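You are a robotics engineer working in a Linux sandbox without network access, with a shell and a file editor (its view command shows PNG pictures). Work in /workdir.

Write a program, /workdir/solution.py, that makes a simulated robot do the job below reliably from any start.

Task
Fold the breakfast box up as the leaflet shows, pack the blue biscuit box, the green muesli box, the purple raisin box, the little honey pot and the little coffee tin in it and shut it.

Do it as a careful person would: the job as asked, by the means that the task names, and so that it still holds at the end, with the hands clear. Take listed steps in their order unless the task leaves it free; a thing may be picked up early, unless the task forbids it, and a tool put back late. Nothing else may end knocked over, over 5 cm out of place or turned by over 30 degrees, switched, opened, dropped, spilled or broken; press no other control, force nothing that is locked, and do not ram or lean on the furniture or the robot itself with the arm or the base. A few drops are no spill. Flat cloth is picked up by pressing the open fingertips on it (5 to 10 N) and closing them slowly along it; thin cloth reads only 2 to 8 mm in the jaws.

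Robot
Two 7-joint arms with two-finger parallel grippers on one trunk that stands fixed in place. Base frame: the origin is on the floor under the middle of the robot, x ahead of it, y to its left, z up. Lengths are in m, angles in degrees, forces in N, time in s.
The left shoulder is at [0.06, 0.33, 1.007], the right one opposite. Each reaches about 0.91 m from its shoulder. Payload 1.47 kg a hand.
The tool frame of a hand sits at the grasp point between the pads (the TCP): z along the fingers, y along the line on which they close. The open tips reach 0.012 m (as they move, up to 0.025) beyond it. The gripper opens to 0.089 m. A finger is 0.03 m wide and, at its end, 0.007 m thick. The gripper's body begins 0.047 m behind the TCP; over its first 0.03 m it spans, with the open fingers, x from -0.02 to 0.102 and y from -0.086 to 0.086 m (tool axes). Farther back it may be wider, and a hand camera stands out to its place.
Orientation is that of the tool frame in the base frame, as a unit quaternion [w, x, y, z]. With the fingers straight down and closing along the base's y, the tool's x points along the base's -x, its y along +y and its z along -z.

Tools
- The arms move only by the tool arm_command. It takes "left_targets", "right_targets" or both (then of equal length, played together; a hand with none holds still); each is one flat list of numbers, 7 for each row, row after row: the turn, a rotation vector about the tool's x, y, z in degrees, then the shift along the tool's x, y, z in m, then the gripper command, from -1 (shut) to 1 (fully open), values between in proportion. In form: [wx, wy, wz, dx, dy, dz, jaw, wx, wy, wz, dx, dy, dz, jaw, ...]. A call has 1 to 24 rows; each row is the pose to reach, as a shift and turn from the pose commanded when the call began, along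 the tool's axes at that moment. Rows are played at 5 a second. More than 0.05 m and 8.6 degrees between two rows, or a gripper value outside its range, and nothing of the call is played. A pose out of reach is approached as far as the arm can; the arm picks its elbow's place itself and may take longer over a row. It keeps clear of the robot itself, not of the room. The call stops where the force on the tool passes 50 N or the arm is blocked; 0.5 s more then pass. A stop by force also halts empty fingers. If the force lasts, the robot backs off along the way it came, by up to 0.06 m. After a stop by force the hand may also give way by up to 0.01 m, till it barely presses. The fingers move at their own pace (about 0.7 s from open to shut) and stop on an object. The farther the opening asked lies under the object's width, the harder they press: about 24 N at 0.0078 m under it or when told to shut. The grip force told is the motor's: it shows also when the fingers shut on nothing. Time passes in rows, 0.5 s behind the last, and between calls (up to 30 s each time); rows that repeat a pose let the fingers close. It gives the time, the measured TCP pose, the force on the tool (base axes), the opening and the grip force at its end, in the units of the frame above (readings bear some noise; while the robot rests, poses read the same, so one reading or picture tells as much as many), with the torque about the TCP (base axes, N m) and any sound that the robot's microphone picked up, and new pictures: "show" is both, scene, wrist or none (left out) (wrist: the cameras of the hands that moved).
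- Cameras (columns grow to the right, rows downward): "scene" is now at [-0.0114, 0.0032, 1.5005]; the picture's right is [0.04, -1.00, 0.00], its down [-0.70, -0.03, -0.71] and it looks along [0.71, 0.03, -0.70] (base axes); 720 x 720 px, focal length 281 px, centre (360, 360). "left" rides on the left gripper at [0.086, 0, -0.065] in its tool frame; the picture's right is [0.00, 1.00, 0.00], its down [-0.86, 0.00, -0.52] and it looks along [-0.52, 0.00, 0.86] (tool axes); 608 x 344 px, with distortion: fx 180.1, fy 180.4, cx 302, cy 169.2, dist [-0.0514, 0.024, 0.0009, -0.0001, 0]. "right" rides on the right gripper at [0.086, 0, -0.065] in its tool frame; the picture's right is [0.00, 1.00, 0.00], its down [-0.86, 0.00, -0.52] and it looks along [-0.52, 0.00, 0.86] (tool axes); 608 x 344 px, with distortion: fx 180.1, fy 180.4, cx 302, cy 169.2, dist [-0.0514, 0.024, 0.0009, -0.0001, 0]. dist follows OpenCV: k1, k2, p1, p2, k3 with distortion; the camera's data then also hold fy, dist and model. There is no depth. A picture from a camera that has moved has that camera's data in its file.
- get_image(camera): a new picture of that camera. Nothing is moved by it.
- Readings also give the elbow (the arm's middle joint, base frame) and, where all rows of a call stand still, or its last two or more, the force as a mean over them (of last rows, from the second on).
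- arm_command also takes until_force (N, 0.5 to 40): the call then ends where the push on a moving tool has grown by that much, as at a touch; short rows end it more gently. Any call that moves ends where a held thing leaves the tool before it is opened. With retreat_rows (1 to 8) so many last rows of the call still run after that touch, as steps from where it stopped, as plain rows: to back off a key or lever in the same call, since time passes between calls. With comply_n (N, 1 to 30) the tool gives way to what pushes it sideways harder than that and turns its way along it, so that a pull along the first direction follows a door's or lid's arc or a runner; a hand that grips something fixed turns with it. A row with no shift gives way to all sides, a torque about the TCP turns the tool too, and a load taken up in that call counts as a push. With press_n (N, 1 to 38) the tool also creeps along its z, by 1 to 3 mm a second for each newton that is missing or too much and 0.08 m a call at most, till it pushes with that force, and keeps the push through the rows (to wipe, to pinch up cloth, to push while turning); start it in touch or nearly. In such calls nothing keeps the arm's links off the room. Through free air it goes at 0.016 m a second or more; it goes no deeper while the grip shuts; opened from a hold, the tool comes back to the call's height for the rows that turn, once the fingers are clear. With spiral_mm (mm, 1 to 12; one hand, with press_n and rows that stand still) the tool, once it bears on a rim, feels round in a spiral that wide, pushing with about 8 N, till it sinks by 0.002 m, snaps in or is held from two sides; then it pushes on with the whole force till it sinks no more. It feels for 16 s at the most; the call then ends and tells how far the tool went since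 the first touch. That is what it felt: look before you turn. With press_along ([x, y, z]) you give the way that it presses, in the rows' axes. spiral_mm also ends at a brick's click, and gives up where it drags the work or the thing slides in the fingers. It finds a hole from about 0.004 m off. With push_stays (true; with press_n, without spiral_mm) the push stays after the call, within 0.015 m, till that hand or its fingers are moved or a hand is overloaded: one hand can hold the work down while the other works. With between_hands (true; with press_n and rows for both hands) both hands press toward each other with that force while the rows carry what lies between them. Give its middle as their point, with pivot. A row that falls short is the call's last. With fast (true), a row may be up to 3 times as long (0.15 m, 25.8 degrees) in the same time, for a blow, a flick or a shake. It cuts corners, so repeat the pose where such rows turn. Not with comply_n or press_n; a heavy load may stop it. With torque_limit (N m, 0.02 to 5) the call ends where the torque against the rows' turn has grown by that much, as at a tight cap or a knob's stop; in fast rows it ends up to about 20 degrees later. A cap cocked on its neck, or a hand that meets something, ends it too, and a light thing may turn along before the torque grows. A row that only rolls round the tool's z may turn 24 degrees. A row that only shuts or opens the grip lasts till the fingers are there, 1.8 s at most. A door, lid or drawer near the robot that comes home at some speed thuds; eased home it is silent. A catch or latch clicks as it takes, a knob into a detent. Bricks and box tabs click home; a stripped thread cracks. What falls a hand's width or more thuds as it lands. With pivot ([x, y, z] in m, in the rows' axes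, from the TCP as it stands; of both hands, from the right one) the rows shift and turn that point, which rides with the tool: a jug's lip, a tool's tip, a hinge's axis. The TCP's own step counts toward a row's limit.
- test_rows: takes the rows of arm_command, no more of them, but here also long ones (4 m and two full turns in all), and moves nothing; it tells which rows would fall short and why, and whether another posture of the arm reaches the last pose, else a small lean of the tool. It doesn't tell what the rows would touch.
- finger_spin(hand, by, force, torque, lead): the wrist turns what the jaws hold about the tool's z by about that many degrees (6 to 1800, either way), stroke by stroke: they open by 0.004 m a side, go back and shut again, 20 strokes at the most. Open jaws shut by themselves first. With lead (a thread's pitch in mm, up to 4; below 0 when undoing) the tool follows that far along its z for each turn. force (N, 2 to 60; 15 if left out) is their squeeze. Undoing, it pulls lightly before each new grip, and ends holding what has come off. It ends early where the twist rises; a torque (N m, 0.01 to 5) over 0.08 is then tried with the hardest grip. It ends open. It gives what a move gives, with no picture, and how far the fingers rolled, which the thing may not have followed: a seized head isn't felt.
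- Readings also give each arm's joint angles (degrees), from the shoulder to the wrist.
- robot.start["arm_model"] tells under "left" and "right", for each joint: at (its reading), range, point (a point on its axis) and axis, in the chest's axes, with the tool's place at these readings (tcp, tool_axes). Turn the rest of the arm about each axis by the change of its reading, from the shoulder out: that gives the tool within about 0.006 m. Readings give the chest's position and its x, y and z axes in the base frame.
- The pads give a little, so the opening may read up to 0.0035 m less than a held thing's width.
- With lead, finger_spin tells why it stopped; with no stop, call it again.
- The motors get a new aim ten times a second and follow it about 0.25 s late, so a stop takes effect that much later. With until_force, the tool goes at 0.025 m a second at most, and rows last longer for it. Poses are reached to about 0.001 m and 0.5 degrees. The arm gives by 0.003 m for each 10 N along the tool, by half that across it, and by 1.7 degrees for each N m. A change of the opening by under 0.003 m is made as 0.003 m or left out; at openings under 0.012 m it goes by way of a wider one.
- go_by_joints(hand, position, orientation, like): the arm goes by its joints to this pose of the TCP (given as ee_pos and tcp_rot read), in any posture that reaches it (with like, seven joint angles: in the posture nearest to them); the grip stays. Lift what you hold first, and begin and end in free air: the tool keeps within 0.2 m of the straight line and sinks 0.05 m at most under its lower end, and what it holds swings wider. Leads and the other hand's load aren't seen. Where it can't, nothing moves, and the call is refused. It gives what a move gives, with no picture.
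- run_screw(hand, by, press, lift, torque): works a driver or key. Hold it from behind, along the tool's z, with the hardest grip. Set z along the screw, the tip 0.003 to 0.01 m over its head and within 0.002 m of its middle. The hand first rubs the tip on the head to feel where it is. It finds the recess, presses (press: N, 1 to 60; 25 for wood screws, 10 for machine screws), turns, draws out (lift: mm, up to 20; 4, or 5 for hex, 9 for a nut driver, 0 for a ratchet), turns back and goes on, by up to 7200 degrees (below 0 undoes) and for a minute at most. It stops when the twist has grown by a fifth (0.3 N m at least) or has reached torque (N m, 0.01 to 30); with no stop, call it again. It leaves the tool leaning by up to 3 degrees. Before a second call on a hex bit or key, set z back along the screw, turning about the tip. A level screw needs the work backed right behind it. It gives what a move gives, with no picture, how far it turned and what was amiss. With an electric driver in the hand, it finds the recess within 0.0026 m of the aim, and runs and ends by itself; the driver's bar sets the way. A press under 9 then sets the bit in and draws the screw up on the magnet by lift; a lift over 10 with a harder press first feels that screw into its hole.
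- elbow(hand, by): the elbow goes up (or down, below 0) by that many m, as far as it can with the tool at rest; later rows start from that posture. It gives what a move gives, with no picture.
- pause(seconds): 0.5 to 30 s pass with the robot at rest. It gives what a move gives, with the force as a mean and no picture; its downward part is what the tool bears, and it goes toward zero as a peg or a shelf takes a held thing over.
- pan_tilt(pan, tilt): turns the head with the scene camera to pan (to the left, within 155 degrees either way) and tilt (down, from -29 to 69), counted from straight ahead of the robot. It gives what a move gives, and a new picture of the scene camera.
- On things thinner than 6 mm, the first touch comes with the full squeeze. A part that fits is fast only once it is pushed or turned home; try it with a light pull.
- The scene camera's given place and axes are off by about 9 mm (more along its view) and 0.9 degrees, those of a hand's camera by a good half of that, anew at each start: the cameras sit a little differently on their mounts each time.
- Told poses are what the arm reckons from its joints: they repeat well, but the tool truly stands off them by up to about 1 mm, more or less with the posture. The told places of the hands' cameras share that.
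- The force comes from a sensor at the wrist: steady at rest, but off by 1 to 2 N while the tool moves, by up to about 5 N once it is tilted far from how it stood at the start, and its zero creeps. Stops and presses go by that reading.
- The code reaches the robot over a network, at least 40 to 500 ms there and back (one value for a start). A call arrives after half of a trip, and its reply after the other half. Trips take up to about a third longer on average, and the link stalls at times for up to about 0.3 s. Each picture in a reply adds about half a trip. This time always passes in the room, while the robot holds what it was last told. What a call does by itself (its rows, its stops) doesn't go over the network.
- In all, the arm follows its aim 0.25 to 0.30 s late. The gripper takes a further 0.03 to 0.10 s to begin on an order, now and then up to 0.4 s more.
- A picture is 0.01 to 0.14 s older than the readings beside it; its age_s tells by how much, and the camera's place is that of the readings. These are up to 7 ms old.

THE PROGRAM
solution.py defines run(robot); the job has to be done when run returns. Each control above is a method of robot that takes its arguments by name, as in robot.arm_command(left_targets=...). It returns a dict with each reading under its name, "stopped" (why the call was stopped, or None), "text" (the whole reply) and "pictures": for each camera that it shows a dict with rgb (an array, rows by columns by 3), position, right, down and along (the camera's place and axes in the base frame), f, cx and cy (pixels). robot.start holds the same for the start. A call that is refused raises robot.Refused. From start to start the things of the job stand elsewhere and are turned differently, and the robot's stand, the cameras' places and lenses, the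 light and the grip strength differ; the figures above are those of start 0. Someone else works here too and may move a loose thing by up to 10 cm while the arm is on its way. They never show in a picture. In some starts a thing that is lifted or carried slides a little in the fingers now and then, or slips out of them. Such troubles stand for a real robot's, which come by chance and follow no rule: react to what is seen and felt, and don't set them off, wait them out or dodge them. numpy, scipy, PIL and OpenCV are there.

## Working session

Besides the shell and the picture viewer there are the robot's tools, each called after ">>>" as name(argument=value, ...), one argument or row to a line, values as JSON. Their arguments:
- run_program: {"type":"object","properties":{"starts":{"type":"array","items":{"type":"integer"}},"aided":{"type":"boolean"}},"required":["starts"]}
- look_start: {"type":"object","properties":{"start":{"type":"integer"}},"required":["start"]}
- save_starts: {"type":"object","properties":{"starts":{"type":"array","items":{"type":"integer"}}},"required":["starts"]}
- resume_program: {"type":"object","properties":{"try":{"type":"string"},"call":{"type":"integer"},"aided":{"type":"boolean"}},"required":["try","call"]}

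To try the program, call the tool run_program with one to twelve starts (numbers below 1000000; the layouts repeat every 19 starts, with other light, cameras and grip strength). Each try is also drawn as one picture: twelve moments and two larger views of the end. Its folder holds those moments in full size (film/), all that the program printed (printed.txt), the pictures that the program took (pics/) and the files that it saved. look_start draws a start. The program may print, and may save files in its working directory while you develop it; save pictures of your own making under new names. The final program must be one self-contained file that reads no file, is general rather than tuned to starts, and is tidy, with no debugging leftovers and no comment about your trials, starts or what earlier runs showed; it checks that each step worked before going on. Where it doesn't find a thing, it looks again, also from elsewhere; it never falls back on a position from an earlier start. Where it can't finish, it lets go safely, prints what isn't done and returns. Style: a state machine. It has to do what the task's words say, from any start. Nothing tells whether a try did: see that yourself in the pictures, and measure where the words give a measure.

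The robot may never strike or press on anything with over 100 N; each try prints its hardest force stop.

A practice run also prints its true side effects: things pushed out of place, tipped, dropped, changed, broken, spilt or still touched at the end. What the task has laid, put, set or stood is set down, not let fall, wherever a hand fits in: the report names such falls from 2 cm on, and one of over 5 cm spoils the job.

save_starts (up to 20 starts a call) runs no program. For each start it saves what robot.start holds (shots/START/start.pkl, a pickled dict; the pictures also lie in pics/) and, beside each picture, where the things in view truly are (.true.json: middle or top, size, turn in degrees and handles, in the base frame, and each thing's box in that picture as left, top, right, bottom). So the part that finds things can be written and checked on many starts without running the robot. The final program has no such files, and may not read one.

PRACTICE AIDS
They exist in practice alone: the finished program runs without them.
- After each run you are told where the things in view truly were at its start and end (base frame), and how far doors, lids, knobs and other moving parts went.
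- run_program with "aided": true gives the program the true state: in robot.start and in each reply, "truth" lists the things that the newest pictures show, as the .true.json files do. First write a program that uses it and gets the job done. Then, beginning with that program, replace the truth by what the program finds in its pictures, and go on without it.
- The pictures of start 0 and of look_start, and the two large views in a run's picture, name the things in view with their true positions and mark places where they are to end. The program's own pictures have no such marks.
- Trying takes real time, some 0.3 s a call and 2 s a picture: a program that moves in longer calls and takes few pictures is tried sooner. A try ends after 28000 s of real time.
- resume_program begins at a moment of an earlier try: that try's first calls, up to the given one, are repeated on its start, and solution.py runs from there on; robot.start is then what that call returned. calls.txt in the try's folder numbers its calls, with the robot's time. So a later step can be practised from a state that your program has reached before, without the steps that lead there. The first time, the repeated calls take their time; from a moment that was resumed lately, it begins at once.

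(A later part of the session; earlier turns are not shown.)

View /workdir/v/a.png

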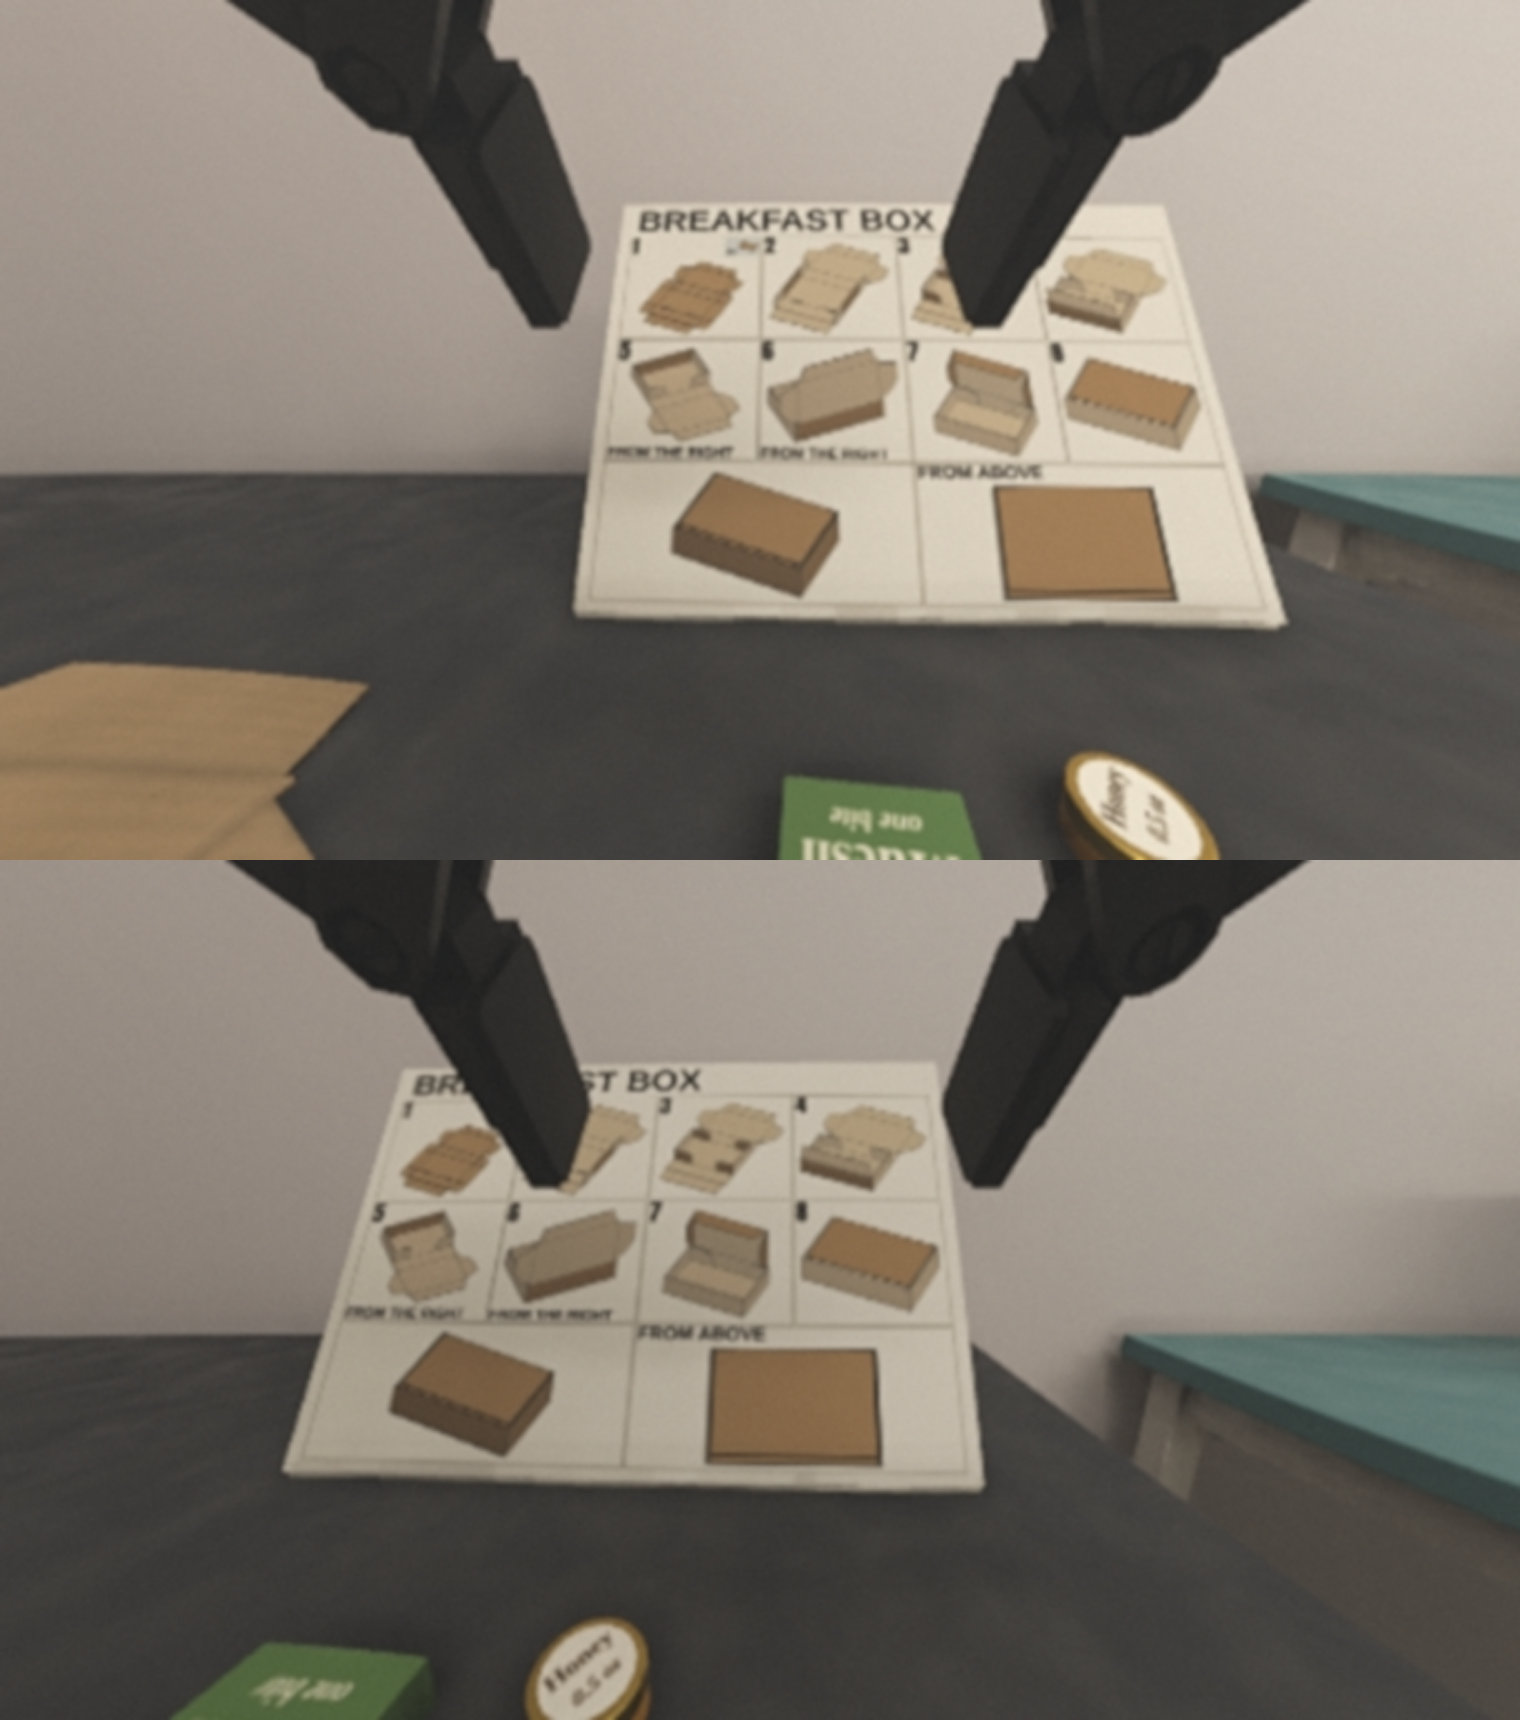

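View /workdir/v/b.png

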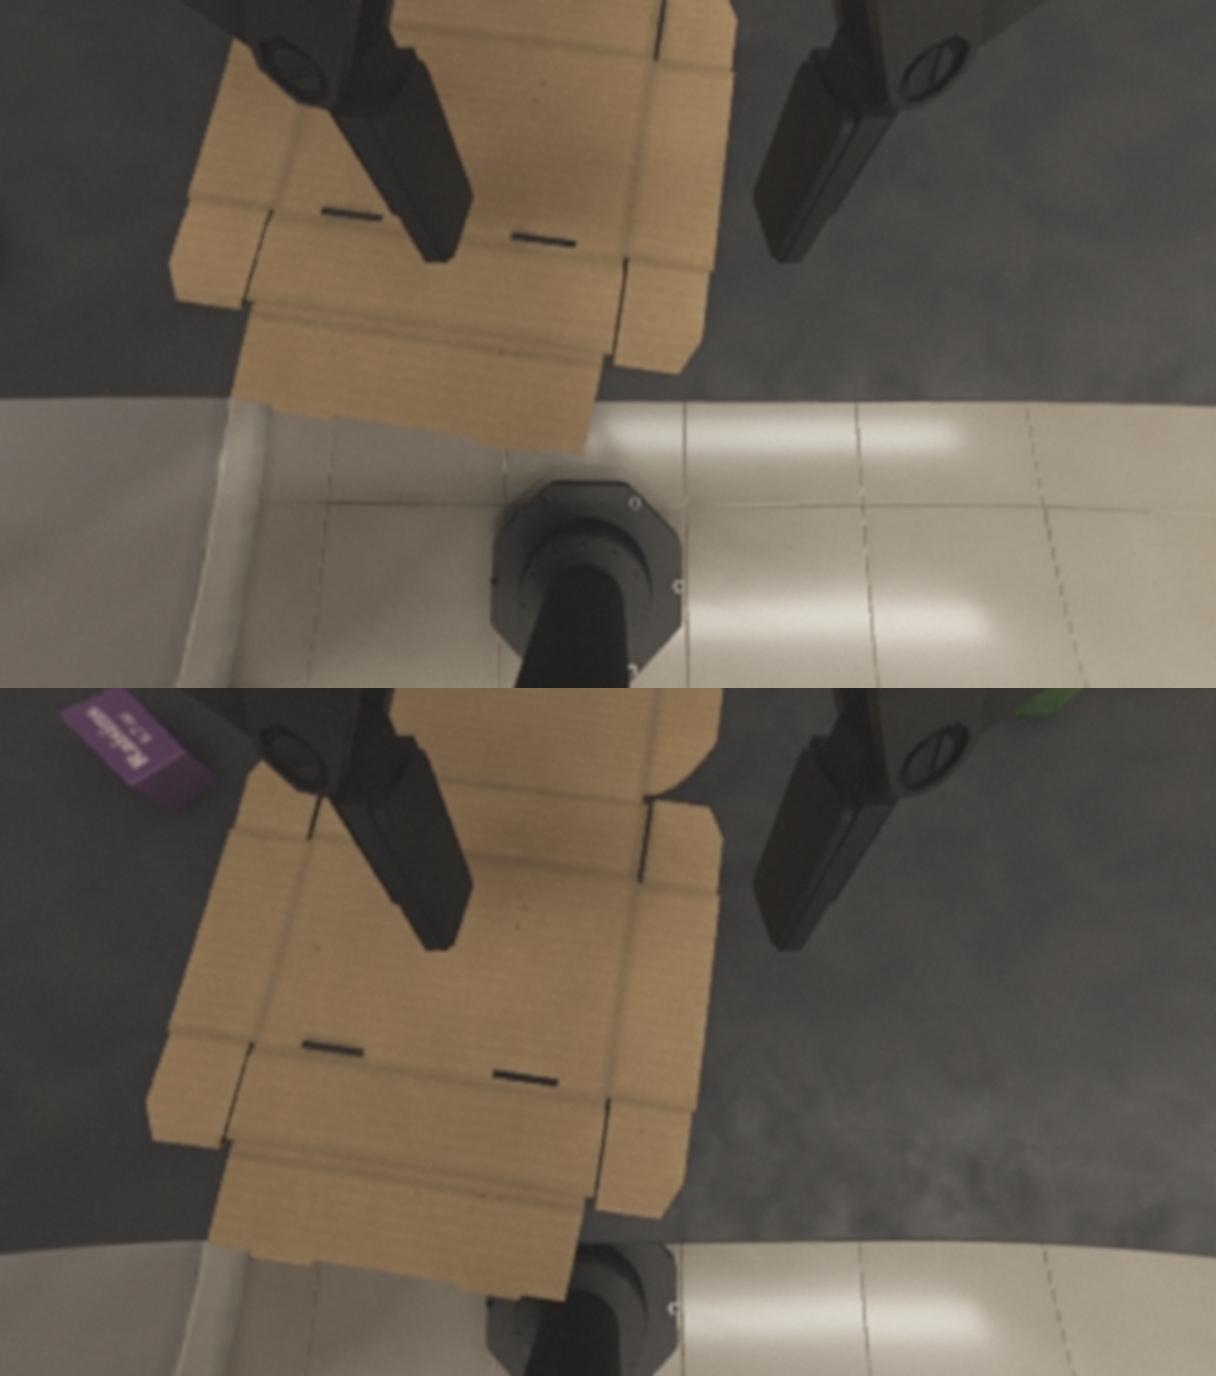

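```bash
cd /workdir; cat > dev/kin.py <<'E'
import numpy as np
from scipy.spatial.transform import Rotation as Rot
def q2R(q): return Rot.from_quat([q[1],q[2],q[3],q[0]]).as_matrix()
def R2q(R):
    x,y,z,w=Rot.from_matrix(R).as_quat(); return [float(w),float(x),float(y),float(z)]
def unit(v): v=np.asarray(v,float); return v/np.linalg.norm(v)
def frame(z,x):
    z=unit(z); x=np.asarray(x,float); x=unit(x-z*(x@z)); return np.c_[x,np.cross(z,x),z]
def rot(axis,deg):
    x,y,z=axis; a=np.radians(deg); K=np.array([[0,-z,y],[z,0,-x],[-y,x,0.]])
    return np.eye(3)+np.sin(a)*K+(1-np.cos(a))*K@K
class Kin:
    def __init__(s,start,h):
        m=start['arm_model'][h]; c=np.array(start['chest position']); A=np.array(start['chest axes']).T
        s.at=np.array(m['at']); s.lo,s.hi=np.array(m['range']).T
        s.pt=np.array(m['point'])@A.T+c; s.ax=np.array([unit(A@a) for a in m['axis']])
        s.tcp=A@m['tcp']+c; T=A@np.array(m['tool_axes']).T; s.R=frame(T[:,2],T[:,0]); s.h=h
    def fk(s,q):
        R=np.eye(3); t=np.zeros(3); P=[];A=[]
        for i in range(7):
            P.append(R@s.pt[i]+t); A.append(R@s.ax[i])
            Ri=rot(s.ax[i],q[i]-s.at[i]); t=t+R@(s.pt[i]-Ri@s.pt[i]); R=R@Ri
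        return R@s.tcp+t,R@s.R,np.array(P),np.array(A)
    def ik(s,p,R,q0,pref=None,w=None,n=80):
        q=np.array(q0,float)
        for it in range(n):
            pp,RR,P,A=s.fk(q)
            e=np.r_[p-pp,0.3*Rot.from_matrix(R@RR.T).as_rotvec()]
            J=np.vstack([np.cross(A,pp-P).T,0.3*A.T])
            Ji=J.T@np.linalg.inv(J@J.T+1e-4*np.eye(6))
            dq=np.degrees(Ji@e)
            if pref is not None and it<n-15:
                nv=np.linalg.svd(J)[2][-1]
                dq+=0.3*nv*(nv@(w*(pref-q)))/max(nv@(w*nv),0.2)
            m=np.abs(dq).max()
            q=np.clip(q+dq*min(1,15/max(m,1e-9)),s.lo+3,s.hi-3)
            if m<0.02: break
        pp,RR,P,A=s.fk(q)
        return q,np.linalg.norm(np.r_[p-pp,0.3*Rot.from_matrix(R@RR.T).as_rotvec()])
E
cat > dev/t1.py <<'E'
import sys; sys.path.insert(0,'dev')
from kin import *; import pickle
np.set_printoptions(suppress=True,precision=3,linewidth=200)
for s in range(19):
    d=pickle.load(open(f'shots/{s}/start.pkl','rb'))
    print(s,d['left_joint angles'],d['right_joint angles'], d['pictures']['scene']['f'],d['pictures']['left']['f'],d['pictures']['right']['f'])
for h in ('left','right'):
    k=Kin(d,h); p,R,P,A=k.fk(np.zeros(7)); print(h,p,'\n',R,'\n',P,'\n',A)
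E
python3 dev/t1.py
```

```text
0 [4.4, 10.8, -43.9, 103.0, 8.0, 69.4, 138.2] [73.8, -44.5, -40.6, 123.6, -27.2, 92.7, -138.9] 280.7 180.1 180.1
1 [41.1, -6.9, -11.5, 113.9, -1.4, 72.9, -149.9] [79.4, -34.9, -47.6, 126.1, -25.5, 80.1, -137.8] 288.2 180.1 180.1
2 [-57.9, -15.3, 6.7, 115.3, 1.8, 80.0, 128.3] [83.4, -17.3, -50.5, 117.5, -13.8, 74.1, -142.0] 274.7 180.1 180.1
3 [62.3, -44.4, -34.9, 126.7, -23.6, 91.9, -145.0] [52.3, -9.3, -22.9, 116.4, -3.8, 72.3, -149.2] 368.0 180.1 180.1
4 [42.1, -13.9, -4.1, 114.3, -0.9, 79.5, -141.6] [58.3, -41.3, -32.8, 126.5, -21.0, 89.9, -147.5] 342.8 180.1 180.1
5 [40.8, -7.2, -11.6, 114.5, -1.3, 72.6, -150.2] [76.9, -15.8, -62.3, 118.8, -14.9, 69.4, -159.2] 291.9 180.1 180.1
6 [40.4, -12.3, -13.4, 115.2, -2.9, 76.8, -152.1] [72.8, -45.7, -40.6, 125.8, -27.8, 91.8, -139.2] 331.4 180.1 180.1
7 [-32.1, -16.2, -18.0, 116.8, -5.0, 78.7, 131.5] [42.5, -7.8, -13.3, 115.1, -1.7, 72.4, -149.9] 284.8 180.1 180.1
8 [92.0, -26.4, -69.7, 122.4, -26.4, 69.7, -145.6] [46.9, -8.2, -18.4, 121.8, -2.8, 66.0, -150.2] 310.0 180.1 180.1
9 [-25.1, 17.3, 41.3, 96.6, -12.0, 70.6, -161.0] [80.1, -31.6, -48.9, 126.4, -24.0, 77.0, -138.5] 273.4 180.1 180.1
10 [87.8, -31.0, -66.3, 124.6, -29.8, 71.5, -144.8] [-62.1, 35.1, 88.5, 101.4, -35.7, 79.8, -146.7] 304.7 180.1 180.1
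11 [-54.6, -15.5, 7.7, 117.9, 2.1, 77.5, 132.4] [-37.7, 7.9, -2.7, 102.8, 0.4, 69.3, 139.5] 340.1 180.1 180.1
12 [60.5, -19.4, -21.0, 116.4, -6.9, 81.9, -138.5] [76.5, -38.2, -44.6, 125.4, -25.9, 84.5, -138.4] 369.8 180.1 180.1
13 [28.7, -1.1, 3.9, 111.2, 0.1, 69.9, -147.4] [66.5, -24.3, -52.2, 118.9, -19.4, 77.2, -158.5] 336.6 180.1 180.1
14 [-56.4, -15.2, 7.5, 123.1, 2.1, 71.9, 130.2] [82.3, -25.2, -50.9, 124.7, -20.3, 72.9, -139.6] 370.2 180.1 180.1
15 [26.7, -5.8, 2.7, 115.3, 0.3, 70.5, -150.7] [72.6, -45.6, -40.9, 126.7, -28.0, 90.8, -139.0] 307.9 180.1 180.1
16 [75.1, -23.3, -65.9, 123.5, -22.9, 68.2, -160.1] [49.4, -17.0, -11.6, 117.1, -3.4, 79.7, -141.1] 334.0 180.1 180.1
17 [87.2, -30.5, -62.8, 118.8, -27.5, 77.7, -145.7] [46.8, -8.2, -18.5, 122.5, -2.8, 65.3, -150.2] 311.9 180.1 180.1
18 [24.7, 8.7, 16.2, 96.0, -2.5, 75.7, -138.8] [-64.3, -15.1, 3.4, 113.6, 0.9, 81.4, 118.7] 297.0 180.1 180.1
left [-0.041  0.33   1.889] 
 [[-1.  0.  0.]
 [-0. -1. -0.]
 [ 0. -0.  1.]] 
 [[ 0.06   0.33   1.007]
 [ 0.06   0.33   1.007]
 [ 0.06   0.33   1.3  ]
 [ 0.112  0.33   1.3  ]
 [ 0.035  0.33   1.642]
 [ 0.035  0.33   1.642]
 [-0.041  0.33   1.739]] 
 [[ 0.  0. -1.]
 [ 0.  1.  0.]
 [-0. -0. -1.]
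 [ 0.  1.  0.]
 [-0.  0. -1.]
 [-0.  1.  0.]
 [-0.  0. -1.]]
right [-0.041 -0.33   1.889] 
 [[-1. -0.  0.]
 [ 0. -1. -0.]
 [ 0. -0.  1.]] 
 [[ 0.06  -0.33   1.007]
 [ 0.06  -0.33   1.007]
 [ 0.06  -0.33   1.3  ]
 [ 0.112 -0.33   1.3  ]
 [ 0.035 -0.33   1.642]
 [ 0.035 -0.33   1.642]
 [-0.041 -0.33   1.739]] 
 [[ 0.  0.  1.]
 [-0.  1.  0.]
 [-0. -0.  1.]
 [-0.  1. -0.]
 [ 0.  0.  1.]
 [ 0.  1.  0.]
 [ 0. -0.  1.]]
```

```bash
cd /workdir; cat > dev/bot.py <<'E'
import numpy as np, cv2, pickle
from kin import *
np.set_printoptions(suppress=True,precision=4,linewidth=200)
Z=np.array([0,0,1.])
def tipd(w):
    return 0.0591+0.055*np.cos(np.arcsin((w/2-0.009)/0.055))+0.061-0.15
def jawv(w): return float(np.clip(w/0.0445-1,-1,1))
SH={'right side':'rS','left side':'lS','right front ear':'rfE','left front ear':'lfE','right back ear':'rbE','left back ear':'lbE','front wall':'FW','wall top':'WT','inner wall':'IW','back wall':'BW','lid':'LID','lid flap':'FL','left lid wing':'lW','right lid wing':'rW'}
class Bot:
    def __init__(s,robot):
        s.r=robot; s.last=robot.start; s.cmd={}; s.jaw={}
        st=pickle.load(open('/workdir/shots/9/start.pkl','rb'))
        s.kin={h:Kin(st,h) for h in ('left','right')}
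        s.n=0
        for h in ('left','right'):
            s.cmd[h]=s.meas(h); s.jaw[h]=jawv(s.last[h+'_grip_width'])
            if s.jaw[h]>0.97: s.jaw[h]=1.
            if s.jaw[h]<-0.95: s.jaw[h]=-1.
        s.truebox()
    def truebox(s):
        for t in s.last.get('truth',[]):
            if t['name']=='breakfast box':
                s.O=np.array([t['centre'][0],t['centre'][1],0.74]); s.B=rot(Z,t['yaw'])
    def W(s,p): return s.O+s.B@np.asarray(p,float)
    def L(s,p): return s.B.T@(np.asarray(p,float)-s.O)
    def meas(s,h): return np.array(s.last[h+'_ee_pos']),q2R(s.last[h+'_tcp_rot'])
    def upd(s,r,tag,hs):
        s.last={**s.last,**r}; s.n+=1
        out=f'{s.n:3d} {tag:10s}'
        for h in hs:
            p,R=s.meas(h); tip=p+R[:,2]*tipd(s.last[h+'_grip_width'])
            out+=f' {h[0]} tip{np.round(s.L(tip)*1000,1)} F{np.round(s.B.T@s.last[h+"_contact_force"],1)} w{s.last[h+"_grip_width"]*1000:.1f}'
        for t in r.get('truth',[]):
            if t['name']=='breakfast box': out+=f' box{np.round(s.L(t["centre"])*1000).astype(int)},{t["yaw"]:.0f},{t["tilt"]}'
        out+=' |'+''.join(f' {SH[t["name"][14:]]}={t["now"]:.0f}' for t in sorted(r.get('truth',[]),key=lambda t:t['name']) if 'moves' in t and abs(t['now'])>0.5)
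        known=('clock','left_','right_','chest','head pan','left joints allow','right joints allow')
        extra=[l for l in r['text'].split('\n') if not l.startswith(known)]
        if extra or r['stopped']: out+='\n        '+str(r['stopped'])+' '+' / '.join(extra)
        print(out); return r
    def play(s,paths,tag='',show='none',**kw):
        """paths: hand -> list of (p,R,jaw) world TCP poses, one per row"""
        n=max(len(v) for v in paths.values())
        paths={h:list(v)+[v[-1]]*(n-len(v)) for h,v in paths.items()}
        for k in range(0,n,24):
            args={}
            for h,v in paths.items():
                p0,R0=s.cmd[h]; rows=[]
                for pp,RR,j in v[k:k+24]:
                    rows+=list(np.degrees(Rot.from_matrix(R0.T@RR).as_rotvec()))+list(R0.T@(pp-p0))+[j]
                args[h+'_targets']=[float(x) for x in rows]
            r=s.upd(s.r.arm_command(**args,show=show if k+24>=n else 'none',**kw),tag,list(paths))
            for h,v in paths.items():
                pp,RR,j=v[k:k+24][-1]; s.cmd[h]=(pp,RR); s.jaw[h]=j
            if r['stopped'] or 'out of reach' in r['text'] or 'press_n' in kw or 'comply_n' in kw:
                for h in paths:
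                    p,R=s.meas(h); F=R.T@np.array(s.last[h+'_contact_force'])
                    s.cmd[h]=(p-R@(F*[1.5e-4,1.5e-4,3e-4]),R)
                if r['stopped']: break
        return r
    def dense(s,h,pts,step=0.04,ang=8):
        out=[]; p0,R0=s.cmd[h]
        for p,R,j in pts:
            rv=Rot.from_matrix(R0.T@R).as_rotvec()
            n=int(max(1,np.ceil(np.linalg.norm(p-p0)/step),np.ceil(np.degrees(np.linalg.norm(rv))/ang)))
            out+=[(p0+(p-p0)*(i+1)/n,R0@Rot.from_rotvec(rv*(i+1)/n).as_matrix(),j) for i in range(n)]
            p0,R0=p,R
        return out
    def pose(s,tip,R,w=0.):
        """box-frame fingertip point and orientation -> world TCP pose"""
        Rw=s.B@R; return s.W(tip)-Rw[:,2]*tipd(w),Rw,jawv(w)
    def go(s,h,tips,R,w=0.,step=0.04,**kw):
        tips=np.atleast_2d(tips)
        return s.play({h:s.dense(h,[s.pose(t,R,w) for t in tips],step)},**kw)
    def tip(s,h,cmd=True):
        p,R=s.cmd[h] if cmd else s.meas(h)
        return s.L(p+R[:,2]*tipd((s.jaw[h]+1)*0.0445))
    def solve(s,h,p,R):
        k=s.kin[h]; d=p-k.pt[0]; az=np.degrees(np.arctan2(d[1],d[0]))*k.ax[0][2]
        best=None
        for j7 in (-120,0,120):
            pref=np.array([az,20,0,90,0,70,j7]); 
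            q,e=k.ik(p,R,pref,pref,np.array([0,0,1,0,0.2,0,0.0]))
            c=e*1e4+abs(q[2])*0.1+max(0,abs(q[6])-150)
            if best is None or c<best[0]: best=(c,q,e)
        return best[1],best[2]
    def jump(s,h,tip,R,w=None,tag='jump'):
        p,Rw,j=s.pose(tip,R,(s.jaw[h]+1)*0.0445 if w is None else w)
        q,e=s.solve(h,p,Rw)
        r=s.upd(s.r.go_by_joints(hand=h,position=[float(x) for x in p],orientation=R2q(Rw),like=[float(x) for x in q]),tag,[h])
        print('        like',np.round(q),round(e,4),'got',r[h+'_joint angles'])
        s.cmd[h]=(p,Rw)
        if j!=s.jaw[h]: s.play({h:[(p,Rw,j)]},tag='jaw')
    def pic(s,cam):
        return s.r.get_image(camera=cam)
def ori(cam_az,lean=0,lean_az=None):
    """fingers down, camera toward cam_az; the hand leans by `lean` toward lean_az"""
    if lean_az is None: lean_az=cam_az
    a=np.radians(lean_az); ax=np.cross(Z,[np.cos(a),np.sin(a),0])
    return rot(ax,lean)@frame([0,0,-1],[np.cos(np.radians(cam_az)),np.sin(np.radians(cam_az)),0])
E
cat > solution.py <<'E'
import sys; sys.path.insert(0,'/workdir/dev'); sys.dont_write_bytecode=True
from bot import *
def run(robot):
    b=Bot(robot)
    RL=ori(180,20); RR=ori(0)
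    b.jump('left',[-0.15,0,0.2],RL,0)
    b.jump('right',[0.2,0,0.2],RR,0)
    b.go('left',[-0.04,0,0.015],RL)
    b.go('left',[-0.04,0,-0.005],RL,until_force=8,tag='hold')
    b.go('right',[0.177,0,0.01],RR)
    b.go('right',[0.177,0,-0.006],RR,until_force=2,tag='table',show='both')
    t=b.tip('right',False); z0=t[2]
    b.go('right',[0.177,0,z0+0.0007],RR,tag='up')
    b.go('right',[0.160,0,z0+0.0007],RR,step=0.002,until_force=3,tag='edge')
    x0=b.tip('right')[0]; L=0.050
    print('x0',x0)
    for a0,a1 in ((0,15),(15,30),(30,50),(50,70),(70,90)):
        b.go('right',[[x0-L*(1-np.cos(a)),0,z0+0.0007+min(0.035,L*np.sin(a))] for a in np.radians(np.linspace(a0,a1,5)[1:])],RR,tag=f'arc{a1}',show='wrist' if a1==30 else 'none')
    t=b.tip('right')
    b.go('right',t+[0.04,0,0],RR,tag='release')
    b.upd(robot.pause(seconds=5),'wait',['right'])
    for d in (0.01,0.02,0.03):
        b.go('right',t-[d,0,0.005],RR,step=0.01,tag=f'over{d}')
        b.go('right',t+[0.04,0,-0.005],RR,tag='release')
    b.upd(robot.pause(seconds=20),'wait',['right'])
    b.pic('right');b.pic('left')
E
```

```text
(no output)
```

>>> run_program(
  starts=[9],
  aided=true,
)

```text
start 9: the program ran to its end; ended at 75 s after 26 calls; force stops 0; side effects: brekkie is still touched; picture: runs/003_start9/film.png
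truly, at the start (base frame, m): breakfast box middle [0.5, -0.082, 0.741], turned -84.0 degrees; blue biscuit box middle [0.702, 0.236, 0.75], turned 6.0 degrees; breakfast box inside top [0.501, -0.081, 0.743], turned -84.0 degrees; green muesli box middle [0.622, -0.304, 0.75], turned -153.0 degrees; purple raisin box middle [0.582, 0.238, 0.749], turned 155.0 degrees; little honey pot middle [0.535, -0.399, 0.75], turned 70.0 degrees; little coffee tin middle [0.778, 0.092, 0.75], turned -45.0 degrees; breakfast box right front ear middle [0.42, -0.217, 0.741], turned to -0.0 degrees (shut 90.0, open 0.0); breakfast box right side middle [0.512, -0.208, 0.741], turned to 0.0 degrees (shut 90.0, open 0.0); breakfast box front wall middle [0.408, -0.091, 0.741], turned to -0.0 degrees (shut 90.0, open 0.0); breakfast box wall top middle [0.38, -0.094, 0.741], turned to -0.0 degrees (shut 90.0, open 0.0); breakfast box left back ear middle [0.578, 0.053, 0.741], turned to 0.0 degrees (shut 90.0, open 0.0); breakfast box inner wall middle [0.352, -0.096, 0.741], turned to -0.0 degrees (shut 90.0, open 0.0); breakfast box left lid wing middle [0.669, 0.051, 0.741], turned to 0.0 degrees (shut 90.0, open 0.0); breakfast box left side middle [0.487, 0.044, 0.741], turned to 0.0 degrees (shut 90.0, open 0.0); breakfast box right back ear middle [0.603, -0.198, 0.741], turned to 0.0 degrees (shut 90.0, open 0.0)
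truly, at the end (base frame, m): breakfast box middle [0.501, -0.076, 0.741], turned -85.0 degrees; breakfast box inside top [0.503, -0.076, 0.743], turned -85.0 degrees; green muesli box middle [0.622, -0.304, 0.75], turned -153.0 degrees; purple raisin box middle [0.582, 0.238, 0.749], turned 155.0 degrees; little honey pot middle [0.535, -0.399, 0.75], turned 70.0 degrees; little coffee tin middle [0.778, 0.092, 0.75], turned -45.0 degrees; breakfast box right side middle [0.512, -0.202, 0.742], turned to 0.1 degrees (shut 90.0, open 0.0); breakfast box left side middle [0.489, 0.05, 0.742], turned to 0.0 degrees (shut 90.0, open 0.0); breakfast box front wall middle [0.409, -0.084, 0.742], turned to 0.0 degrees (shut 90.0, open 0.0); breakfast box back wall middle [0.592, -0.067, 0.741], turned to 0.0 degrees (shut 90.0, open 0.0); breakfast box right back ear middle [0.603, -0.193, 0.742], turned to 0.0 degrees (shut 90.0, open 0.0); breakfast box right front ear middle [0.42, -0.21, 0.742], turned to 0.0 degrees (shut 90.0, open 0.0); breakfast box left front ear middle [0.397, 0.042, 0.742], turned to 0.0 degrees (shut 90.0, open 0.0); breakfast box wall top middle [0.381, -0.087, 0.742], turned to -0.0 degrees (shut 90.0, open 0.0); breakfast box left back ear middle [0.58, 0.058, 0.742], turned to 0.0 degrees (shut 90.0, open 0.0); breakfast box inner wall middle [0.353, -0.089, 0.742], turned to -0.0 degrees (shut 90.0, open 0.0)
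truly, parts that move: breakfast box right front ear turns from 90 (shut) to 0 (open) degrees: -0 at the start, -0 to -0 on the way, 0 at the end; breakfast box right side turns from 90 (shut) to 0 (open) degrees: 0 at the start, 0 to 0.1 on the way, 0.1 at the end; breakfast box front wall turns from 90 (shut) to 0 (open) degrees: -0 at the start, -0 to -0 on the way, 0 at the end; breakfast box wall top turns from 90 (shut) to 0 (open) degrees: -0 at the start, -0 to -0 on the way, -0 at the end; breakfast box left back ear turns from 90 (shut) to 0 (open) degrees: 0 at the start, 0 to 0 on the way, 0 at the end; breakfast box inner wall turns from 90 (shut) to 0 (open) degrees: -0 at the start, -0 to -0 on the way, -0 at the end; breakfast box left lid wing turns from 90 (shut) to 0 (open) degrees: 0 at the start, 0 to 0 on the way, 0 at the end; breakfast box left side turns from 90 (shut) to 0 (open) degrees: 0 at the start, 0 to 0.1 on the way, 0 at the end
 0.0 got [18.5, -1.0, -12.4, 118.4, -0.2, 62.5, 90.3]
  4 jaw        r tip[200.   -0.3 200.4] F[ 0.3 -0.   0. ] w0.0 box[0 0 1],-84,0 |
  5            l tip[-40.2  -0.1  14.4] F[-0.3 -0.4 -0.4] w0.0 box[0 0 1],-84,0 |
  6 hold       l tip[-39.5   0.7   8. ] F[-0.4 -0.3  0.5] w0.0 box[0 1 1],-84,0 |
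        stopped in row 1 (left hand): the force on the tool changed by as much as was asked; the commanded pose now lies on the row's line, as far along as the tool got stopped in row 1 (left hand): the force on the tool changed by as much as was asked; the commanded pose now lies on the row's line, as far along as the tool got
  7            r tip[176.7  -0.3  10.3] F[-0.2  0.1  0.3] w0.0 box[0 1 1],-84,0 |
  8 table      r tip[176.6  -0.3  -0.1] F[ 0.1 -0.1 -0.1] w0.0 box[1 1 1],-84,0 |
        stopped in row 1 (right hand): the force on the tool changed by as much as was asked; the commanded pose now lies on the row's line, as far along as the tool got stopped in row 1 (right hand): the force on the tool changed by as much as was asked; the commanded pose now lies on the row's line, as far along as the tool got
  9 up         r tip[176.7  -0.3   1. ] F[ 0.3 -0.1  0.1] w0.0 box[1 1 1],-84,0 |
 10 edge       r tip[160.5  -0.1   1.1] F[ 0.4 -0.1 -0.1] w0.0 box[-6  2  2],-85,0 |
x0 0.15999999999999998
 11 arc15      r tip[158.7   0.3  13.6] F[ 0.2 -0.1 -0.4] w0.0 box[-6  2  2],-85,0 |
 12 arc30      r tip[153.8  -0.2  25.6] F[ 0.2  0.2 -0.2] w0.0 box[-6  2  2],-85,0 |
 13 arc50      r tip[142.5  -0.2  35.2] F[ 0.3 -0.1 -0.4] w0.0 box[-6  2  2],-85,0 |
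 14 arc70      r tip[127.   -0.4  35.4] F[ 0.2 -0.1 -0.2] w0.0 box[-6  2  2],-85,0 |
 15 arc90      r tip[110.5  -0.2  35.4] F[ 0.2 -0.1  0.1] w0.0 box[-6  2  2],-85,0 |
 16 release    r tip[150.1   0.2  35.6] F[-0.2 -0.3 -0.1] w0.0 box[-6  2  1],-85,0 |
 17 wait       r tip[150.7  -0.1  35.6] F[-0.1 -0.1  0.1] w0.0 box[-6  2  1],-85,0 |
 18 over0.01   r tip[100.4  -0.2  30.5] F[ 0.2  0.1 -0.2] w0.0 box[-6  2  1],-85,0 |
 19 release    r tip[149.9  -0.6  30.8] F[ 0.   0.  -0.5] w0.0 box[-6  2  1],-85,0 |
 20 over0.02   r tip[90.5  0.  30.5] F[ 0.2 -0.1 -0.3] w0.0 box[-6  2  1],-85,0 |
 21 release    r tip[149.9  -0.2  30.5] F[-0.  -0.1 -0.3] w0.0 box[-6  2  1],-85,0 |
 22 over0.03   r tip[80.1  0.4 30.7] F[ 0.2 -0.1 -0.2] w0.0 box[-6  2  1],-85,0 |
 23 release    r tip[150.2  -0.5  30.7] F[-0.2 -0.2 -0.5] w0.0 box[-6  2  1],-85,0 |
 24 wait       r tip[150.3  -0.4  30.6] F[ 0.2 -0.  -0.1] w0.0 box[-6  2  1],-85,0 |
```

```bash
cd /workdir; python3 - <<'E'
s=open('dev/bot.py').read()
s=s.replace("""        if extra or r['stopped']: out+='\\n        '+str(r['stopped'])+' '+' / '.join(extra)""","""        extra=[l.replace('the force on the tool changed by as much as was asked; the commanded pose now lies on the row\\'s line, as far along as the tool got','touch') for l in extra]
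        if extra: out+='\\n        '+' / '.join(extra)""")
open('dev/bot.py','w').write(s)
E
cat > solution.py <<'E'
import sys; sys.path.insert(0,'/workdir/dev'); sys.dont_write_bytecode=True
from bot import *
def run(robot):
    b=Bot(robot)
    RL=ori(180,20); RR=ori(0)
    b.jump('left',[-0.15,0,0.2],RL,0)
    b.jump('right',[0.2,0,0.2],RR,0)
    b.go('left',[-0.04,0,0.015],RL)
    b.go('left',[-0.04,0,0.004],RL,tag='hold')
    b.go('right',[0.177,0,0.0008],RR)
    b.go('right',[0.165,0,0.0008],RR,step=0.002,tag='edge')
    x0=b.tip('right')[0]; L=0.050; z0=0.0008
    for a0,a1 in ((0,15),(15,30),(30,50),(50,70),(70,90)):
        b.go('right',[[x0-L*(1-np.cos(a)),0,z0+min(0.035,L*np.sin(a))] for a in np.radians(np.linspace(a0,a1,5)[1:])],RR,tag=f'arc{a1}',show='wrist' if a1==30 else 'none')
    t=b.tip('right')
    b.go('right',t+[0.04,0,0],RR,tag='release')
    b.upd(robot.pause(seconds=5),'wait',['right'])
    for d in (0.01,0.02,0.03):
        b.go('right',t-[d,0,0.005],RR,step=0.01,tag=f'over{d}')
        b.go('right',t+[0.04,0,-0.005],RR,tag='release')
    b.upd(robot.pause(seconds=20),'wait',['right'])
    b.pic('right');b.pic('left')
E
```

```text
(no output)
```

>>> run_program(
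  starts=[9],
  aided=true,
)

```text
start 9: the program ran to its end; ended at 70 s after 24 calls; force stops 0; side effects: brekkie is still touched; picture: runs/004_start9/film.png
truly, at the start (base frame, m): breakfast box middle [0.5, -0.082, 0.741], turned -84.0 degrees; blue biscuit box middle [0.702, 0.236, 0.75], turned 6.0 degrees; breakfast box inside top [0.501, -0.081, 0.743], turned -84.0 degrees; green muesli box middle [0.622, -0.304, 0.75], turned -153.0 degrees; purple raisin box middle [0.582, 0.238, 0.749], turned 155.0 degrees; little honey pot middle [0.535, -0.399, 0.75], turned 70.0 degrees; little coffee tin middle [0.778, 0.092, 0.75], turned -45.0 degrees; breakfast box right front ear middle [0.42, -0.217, 0.741], turned to -0.0 degrees (shut 90.0, open 0.0); breakfast box right side middle [0.512, -0.208, 0.741], turned to 0.0 degrees (shut 90.0, open 0.0); breakfast box front wall middle [0.408, -0.091, 0.741], turned to -0.0 degrees (shut 90.0, open 0.0); breakfast box wall top middle [0.38, -0.094, 0.741], turned to -0.0 degrees (shut 90.0, open 0.0); breakfast box left back ear middle [0.578, 0.053, 0.741], turned to 0.0 degrees (shut 90.0, open 0.0); breakfast box inner wall middle [0.352, -0.096, 0.741], turned to -0.0 degrees (shut 90.0, open 0.0); breakfast box left lid wing middle [0.669, 0.051, 0.741], turned to 0.0 degrees (shut 90.0, open 0.0); breakfast box left side middle [0.487, 0.044, 0.741], turned to 0.0 degrees (shut 90.0, open 0.0); breakfast box right back ear middle [0.603, -0.198, 0.741], turned to 0.0 degrees (shut 90.0, open 0.0)
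truly, at the end (base frame, m): breakfast box middle [0.5, -0.082, 0.741], turned -84.0 degrees; breakfast box inside top [0.502, -0.082, 0.743], turned -84.0 degrees; green muesli box middle [0.622, -0.304, 0.75], turned -153.0 degrees; purple raisin box middle [0.582, 0.238, 0.749], turned 155.0 degrees; little honey pot middle [0.535, -0.399, 0.75], turned 70.0 degrees; little coffee tin middle [0.778, 0.092, 0.75], turned -45.0 degrees; breakfast box right side middle [0.513, -0.208, 0.742], turned to 1.2 degrees (shut 90.0, open 0.0); breakfast box left side middle [0.488, 0.044, 0.742], turned to 0.0 degrees (shut 90.0, open 0.0); breakfast box back wall middle [0.592, -0.073, 0.741], turned to 0.0 degrees (shut 90.0, open 0.0); breakfast box front wall middle [0.409, -0.091, 0.741], turned to 0.0 degrees (shut 90.0, open 0.0); breakfast box right back ear middle [0.604, -0.199, 0.742], turned to 0.0 degrees (shut 90.0, open 0.0); breakfast box right front ear middle [0.421, -0.217, 0.742], turned to -0.0 degrees (shut 90.0, open 0.0); breakfast box left back ear middle [0.579, 0.053, 0.742], turned to 0.0 degrees (shut 90.0, open 0.0); breakfast box left front ear middle [0.396, 0.035, 0.742], turned to -0.0 degrees (shut 90.0, open 0.0); breakfast box wall top middle [0.381, -0.094, 0.742], turned to -0.0 degrees (shut 90.0, open 0.0); breakfast box inner wall middle [0.353, -0.097, 0.742], turned to -0.0 degrees (shut 90.0, open 0.0)
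truly, parts that move: breakfast box right front ear turns from 90 (shut) to 0 (open) degrees: -0 at the start, -0 to -0 on the way, -0 at the end; breakfast box right side turns from 90 (shut) to 0 (open) degrees: 0 at the start, 0 to 1.3 on the way, 1.2 at the end; breakfast box front wall turns from 90 (shut) to 0 (open) degrees: -0 at the start, -0 to -0 on the way, 0 at the end; breakfast box wall top turns from 90 (shut) to 0 (open) degrees: -0 at the start, -0 to -0 on the way, -0 at the end; breakfast box left back ear turns from 90 (shut) to 0 (open) degrees: 0 at the start, 0 to 0 on the way, 0 at the end; breakfast box inner wall turns from 90 (shut) to 0 (open) degrees: -0 at the start, -0 to -0 on the way, -0 at the end; breakfast box left lid wing turns from 90 (shut) to 0 (open) degrees: 0 at the start, 0 to 0 on the way, 0 at the end; breakfast box left side turns from 90 (shut) to 0 (open) degrees: 0 at the start, 0 to 0 on the way, 0 at the end
  1 jump       l tip[-154.     0.4  211.1] F[-0.3 -0.3 -0.3] w88.7 box[0 0 1],-84,0 |
        like [ 25.  -2.  -0. 124.  23.  50. 107.] 0.0 got [7.2, -1.8, 17.3, 123.5, 23.5, 50.3, 106.6]
  2 jaw        l tip[-149.7    0.3  199.7] F[-0.4 -0.4 -0.4] w0.0 box[0 0 1],-84,0 |
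  3 jump       r tip[200.8  -0.3 212.4] F[ 0.3 -0.   0. ] w88.7 box[0 0 1],-84,0 |
        like [  6.  -1.  -0. 118.  -0.  62.  90.] 0.0 got [18.5, -1.0, -12.4, 118.4, -0.2, 62.5, 90.3]
  4 jaw        r tip[200.   -0.3 200.4] F[ 0.3 -0.   0. ] w0.0 box[0 0 1],-84,0 |
  5            l tip[-40.2  -0.1  14.4] F[-0.3 -0.4 -0.4] w0.0 box[0 0 1],-84,0 |
  6 hold       l tip[-39.7   0.4   7.8] F[-1.8 -1.5  5.8] w0.0 box[0 0 1],-84,0 |
  7            r tip[177.2  -0.2   0.9] F[0.2 0.1 0.1] w0.0 box[0 0 1],-84,0 |
  8 edge       r tip[166.4   0.3   0.8] F[ 2.9 -0.3  0.3] w0.0 box[0 0 1],-84,0 |
  9 arc15      r tip[163.7  -0.   13.8] F[ 0.1 -0.1 -0.3] w0.0 box[0 0 1],-84,0 | rS=1
 10 arc30      r tip[158.    0.1  25.9] F[ 0.1 -0.  -0.3] w0.0 box[0 0 1],-84,0 | rS=1
 11 arc50      r tip[147.5   0.1  36.3] F[ 0.   0.1 -0.1] w0.0 box[0 0 1],-84,0 | rS=1
 12 arc70      r tip[132.1  -0.5  35.9] F[ 0.   0.  -0.1] w0.0 box[0 0 1],-84,0 | rS=1
 13 arc90      r tip[114.8  -0.3  35.2] F[ 0.2 -0.1 -0.1] w0.0 box[0 0 1],-84,0 | rS=1
 14 release    r tip[154.9  -0.6  35.6] F[-0.1  0.1 -0.5] w0.0 box[0 0 1],-84,0 | rS=1
 15 wait       r tip[154.7  -0.5  35.7] F[ 0.1 -0.  -0.1] w0.0 box[0 0 1],-84,0 | rS=1
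 16 over0.01   r tip[104.5  -0.2  31.1] F[ 0.3 -0.1 -0.3] w0.0 box[0 0 1],-84,0 | rS=1
 17 release    r tip[155.1  -0.3  31.2] F[-0.  -0.1 -0.2] w0.0 box[0 0 1],-84,0 | rS=1
 18 over0.02   r tip[94.6 -0.2 30.9] F[ 0.3  0.1 -0.1] w0.0 box[0 0 1],-84,0 | rS=1
 19 release    r tip[154.7  -0.7  30.8] F[-0.  -0.1 -0.2] w0.0 box[0 0 1],-84,0 | rS=1
 20 over0.03   r tip[84.6 -0.2 31.3] F[ 0.2 -0.1 -0.2] w0.0 box[0 0 1],-84,0 | rS=1
 21 release    r tip[154.8  -0.4  30.2] F[-0.  -0.3 -0.2] w0.0 box[0 0 1],-84,0 | rS=1
 22 wait       r tip[154.9  -0.4  30.4] F[ 0.   0.1 -0.1] w0.0 box[0 0 1],-84,0 | rS=1
```

```bash
cd /workdir; sed -i 's/={t\["now"\]:.0f}/={t["now"]:.1f}/' dev/bot.py; cat > solution.py <<'E'
import sys; sys.path.insert(0,'/workdir/dev'); sys.dont_write_bytecode=True
from bot import *
def run(robot):
    sys.stdout=open('/workdir/log.txt','w',buffering=1)
    b=Bot(robot)
    RL=ori(180,20); RR=ori(0)
    b.jump('left',[-0.15,0,0.2],RL,0)
    b.jump('right',[0.2,0,0.2],RR,0)
    b.go('left',[-0.04,0,0.015],RL)
    b.go('left',[-0.04,0,0.001],RL,step=0.005,tag='hold')
    b.go('right',[0.177,0,0.0005],RR)
    b.go('right',[0.163,0,0.0005],RR,step=0.002,tag='edge')
    for z in (1,2,3,4,6,8,12):
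        b.go('right',[0.163-0.05*(1-np.cos(z/50)),0,0.0005+z/1000],RR,step=0.0005,tag='rise')
    b.go('right',[0.18,0,0.015],RR,tag='release')
    b.go('right',[0.18,0,0.04],RR,tag='release')
E
```

```text
(no output)
```

>>> run_program(
  starts=[9],
  aided=true,
)

```text
start 9: the program ran to its end; ended at 38 s after 17 calls; force stops 0; side effects: brekkie is still touched; picture: runs/005_start9/film.png
truly, at the start (base frame, m): breakfast box middle [0.5, -0.082, 0.741], turned -84.0 degrees; blue biscuit box middle [0.702, 0.236, 0.75], turned 6.0 degrees; breakfast box inside top [0.501, -0.081, 0.743], turned -84.0 degrees; green muesli box middle [0.622, -0.304, 0.75], turned -153.0 degrees; purple raisin box middle [0.582, 0.238, 0.749], turned 155.0 degrees; little honey pot middle [0.535, -0.399, 0.75], turned 70.0 degrees; little coffee tin middle [0.778, 0.092, 0.75], turned -45.0 degrees; breakfast box right front ear middle [0.42, -0.217, 0.741], turned to -0.0 degrees (shut 90.0, open 0.0); breakfast box right side middle [0.512, -0.208, 0.741], turned to 0.0 degrees (shut 90.0, open 0.0); breakfast box front wall middle [0.408, -0.091, 0.741], turned to -0.0 degrees (shut 90.0, open 0.0); breakfast box wall top middle [0.38, -0.094, 0.741], turned to -0.0 degrees (shut 90.0, open 0.0); breakfast box left back ear middle [0.578, 0.053, 0.741], turned to 0.0 degrees (shut 90.0, open 0.0); breakfast box inner wall middle [0.352, -0.096, 0.741], turned to -0.0 degrees (shut 90.0, open 0.0); breakfast box left lid wing middle [0.669, 0.051, 0.741], turned to 0.0 degrees (shut 90.0, open 0.0); breakfast box left side middle [0.487, 0.044, 0.741], turned to 0.0 degrees (shut 90.0, open 0.0); breakfast box right back ear middle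 [0.603, -0.198, 0.741], turned to 0.0 degrees (shut 90.0, open 0.0)
truly, at the end (base frame, m): breakfast box middle [0.501, -0.082, 0.741], turned -84.0 degrees; blue biscuit box middle [0.702, 0.236, 0.75], turned 6.0 degrees; breakfast box inside top [0.503, -0.082, 0.743], turned -84.0 degrees; green muesli box middle [0.622, -0.304, 0.75], turned -153.0 degrees; purple raisin box middle [0.582, 0.238, 0.749], turned 155.0 degrees; little honey pot middle [0.535, -0.399, 0.75], turned 70.0 degrees; little coffee tin middle [0.778, 0.092, 0.75], turned -45.0 degrees; breakfast box right side middle [0.514, -0.208, 0.742], turned to 0.2 degrees (shut 90.0, open 0.0); breakfast box left side middle [0.489, 0.044, 0.741], turned to 0.0 degrees (shut 90.0, open 0.0); breakfast box back wall middle [0.593, -0.073, 0.741], turned to 0.0 degrees (shut 90.0, open 0.0); breakfast box front wall middle [0.41, -0.091, 0.741], turned to 0.0 degrees (shut 90.0, open 0.0); breakfast box right back ear middle [0.605, -0.199, 0.742], turned to 0.0 degrees (shut 90.0, open 0.0); breakfast box left back ear middle [0.579, 0.053, 0.742], turned to 0.0 degrees (shut 90.0, open 0.0); breakfast box right front ear middle [0.422, -0.217, 0.742], turned to -0.0 degrees (shut 90.0, open 0.0); breakfast box left front ear middle [0.397, 0.035, 0.742], turned to 0.0 degrees (shut 90.0, open 0.0); breakfast box wall top middle [0.382, -0.094, 0.742], turned to -0.0 degrees (shut 90.0, open 0.0)
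truly, parts that move: breakfast box right front ear turns from 90 (shut) to 0 (open) degrees: -0 at the start, -0 to -0 on the way, -0 at the end; breakfast box right side turns from 90 (shut) to 0 (open) degrees: 0 at the start, 0 to 7.9 on the way, 0.2 at the end; breakfast box front wall turns from 90 (shut) to 0 (open) degrees: -0 at the start, -0 to -0 on the way, 0 at the end; breakfast box wall top turns from 90 (shut) to 0 (open) degrees: -0 at the start, -0 to -0 on the way, -0 at the end; breakfast box left back ear turns from 90 (shut) to 0 (open) degrees: 0 at the start, 0 to 0 on the way, 0 at the end; breakfast box inner wall turns from 90 (shut) to 0 (open) degrees: -0 at the start, -0 to -0 on the way, -0 at the end; breakfast box left lid wing turns from 90 (shut) to 0 (open) degrees: 0 at the start, 0 to 0 on the way, 0 at the end; breakfast box left side turns from 90 (shut) to 0 (open) degrees: 0 at the start, 0 to 0 on the way, 0 at the end
```

```bash
cd /workdir; tail -n +7 log.txt
```

```text
  5            l tip[-40.2  -0.1  14.4] F[-0.3 -0.4 -0.4] w0.0 box[0 0 1],-84,0 |
  6 hold       l tip[-39.    1.4   7.6] F[-3.2 -3.2 11.3] w0.0 box[0 1 1],-84,0 |
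  7            r tip[177.3   0.    0.6] F[-0.2 -0.1  0.3] w0.0 box[1 1 1],-84,0 |
  8 edge       r tip[167.   -0.2   0.4] F[ 6.3 -1.2  0.9] w0.0 box[0 1 1],-84,0 |
  9 rise       r tip[166.9  -0.2   1.3] F[ 6.6  0.5 -0.2] w0.0 box[0 1 1],-84,0 | rS=0.9
 10 rise       r tip[166.7  -0.1   2. ] F[ 6.6  0.7 -0.4] w0.0 box[0 1 1],-84,0 | rS=1.8
 11 rise       r tip[166.9  -0.2   2.8] F[ 6.6  0.7 -1. ] w0.0 box[0 1 1],-84,0 | rS=2.7
 12 rise       r tip[166.8  -0.3   3.8] F[ 6.7  0.9 -1. ] w0.0 box[0 1 1],-84,0 | rS=4.0
 13 rise       r tip[166.3  -0.1   5.9] F[ 6.4  0.7 -1.4] w0.0 box[0 1 1],-84,0 | rS=6.4
 14 rise       r tip[166.   -0.1   7.2] F[ 6.3 -0.5 -1.6] w0.0 box[0 1 1],-84,0 | rS=7.9
 15 rise       r tip[162.    0.1  12.5] F[ 0.1 -0.  -0.2] w0.0 box[0 1 1],-84,0 |
 16 release    r tip[179.1  -0.3  15.7] F[-0.1 -0.1 -0.3] w0.0 box[0 1 1],-84,0 |
 17 release    r tip[180.   -0.1  39.6] F[-0.  -0.3 -0.3] w0.0 box[0 1 1],-84,0 |
```

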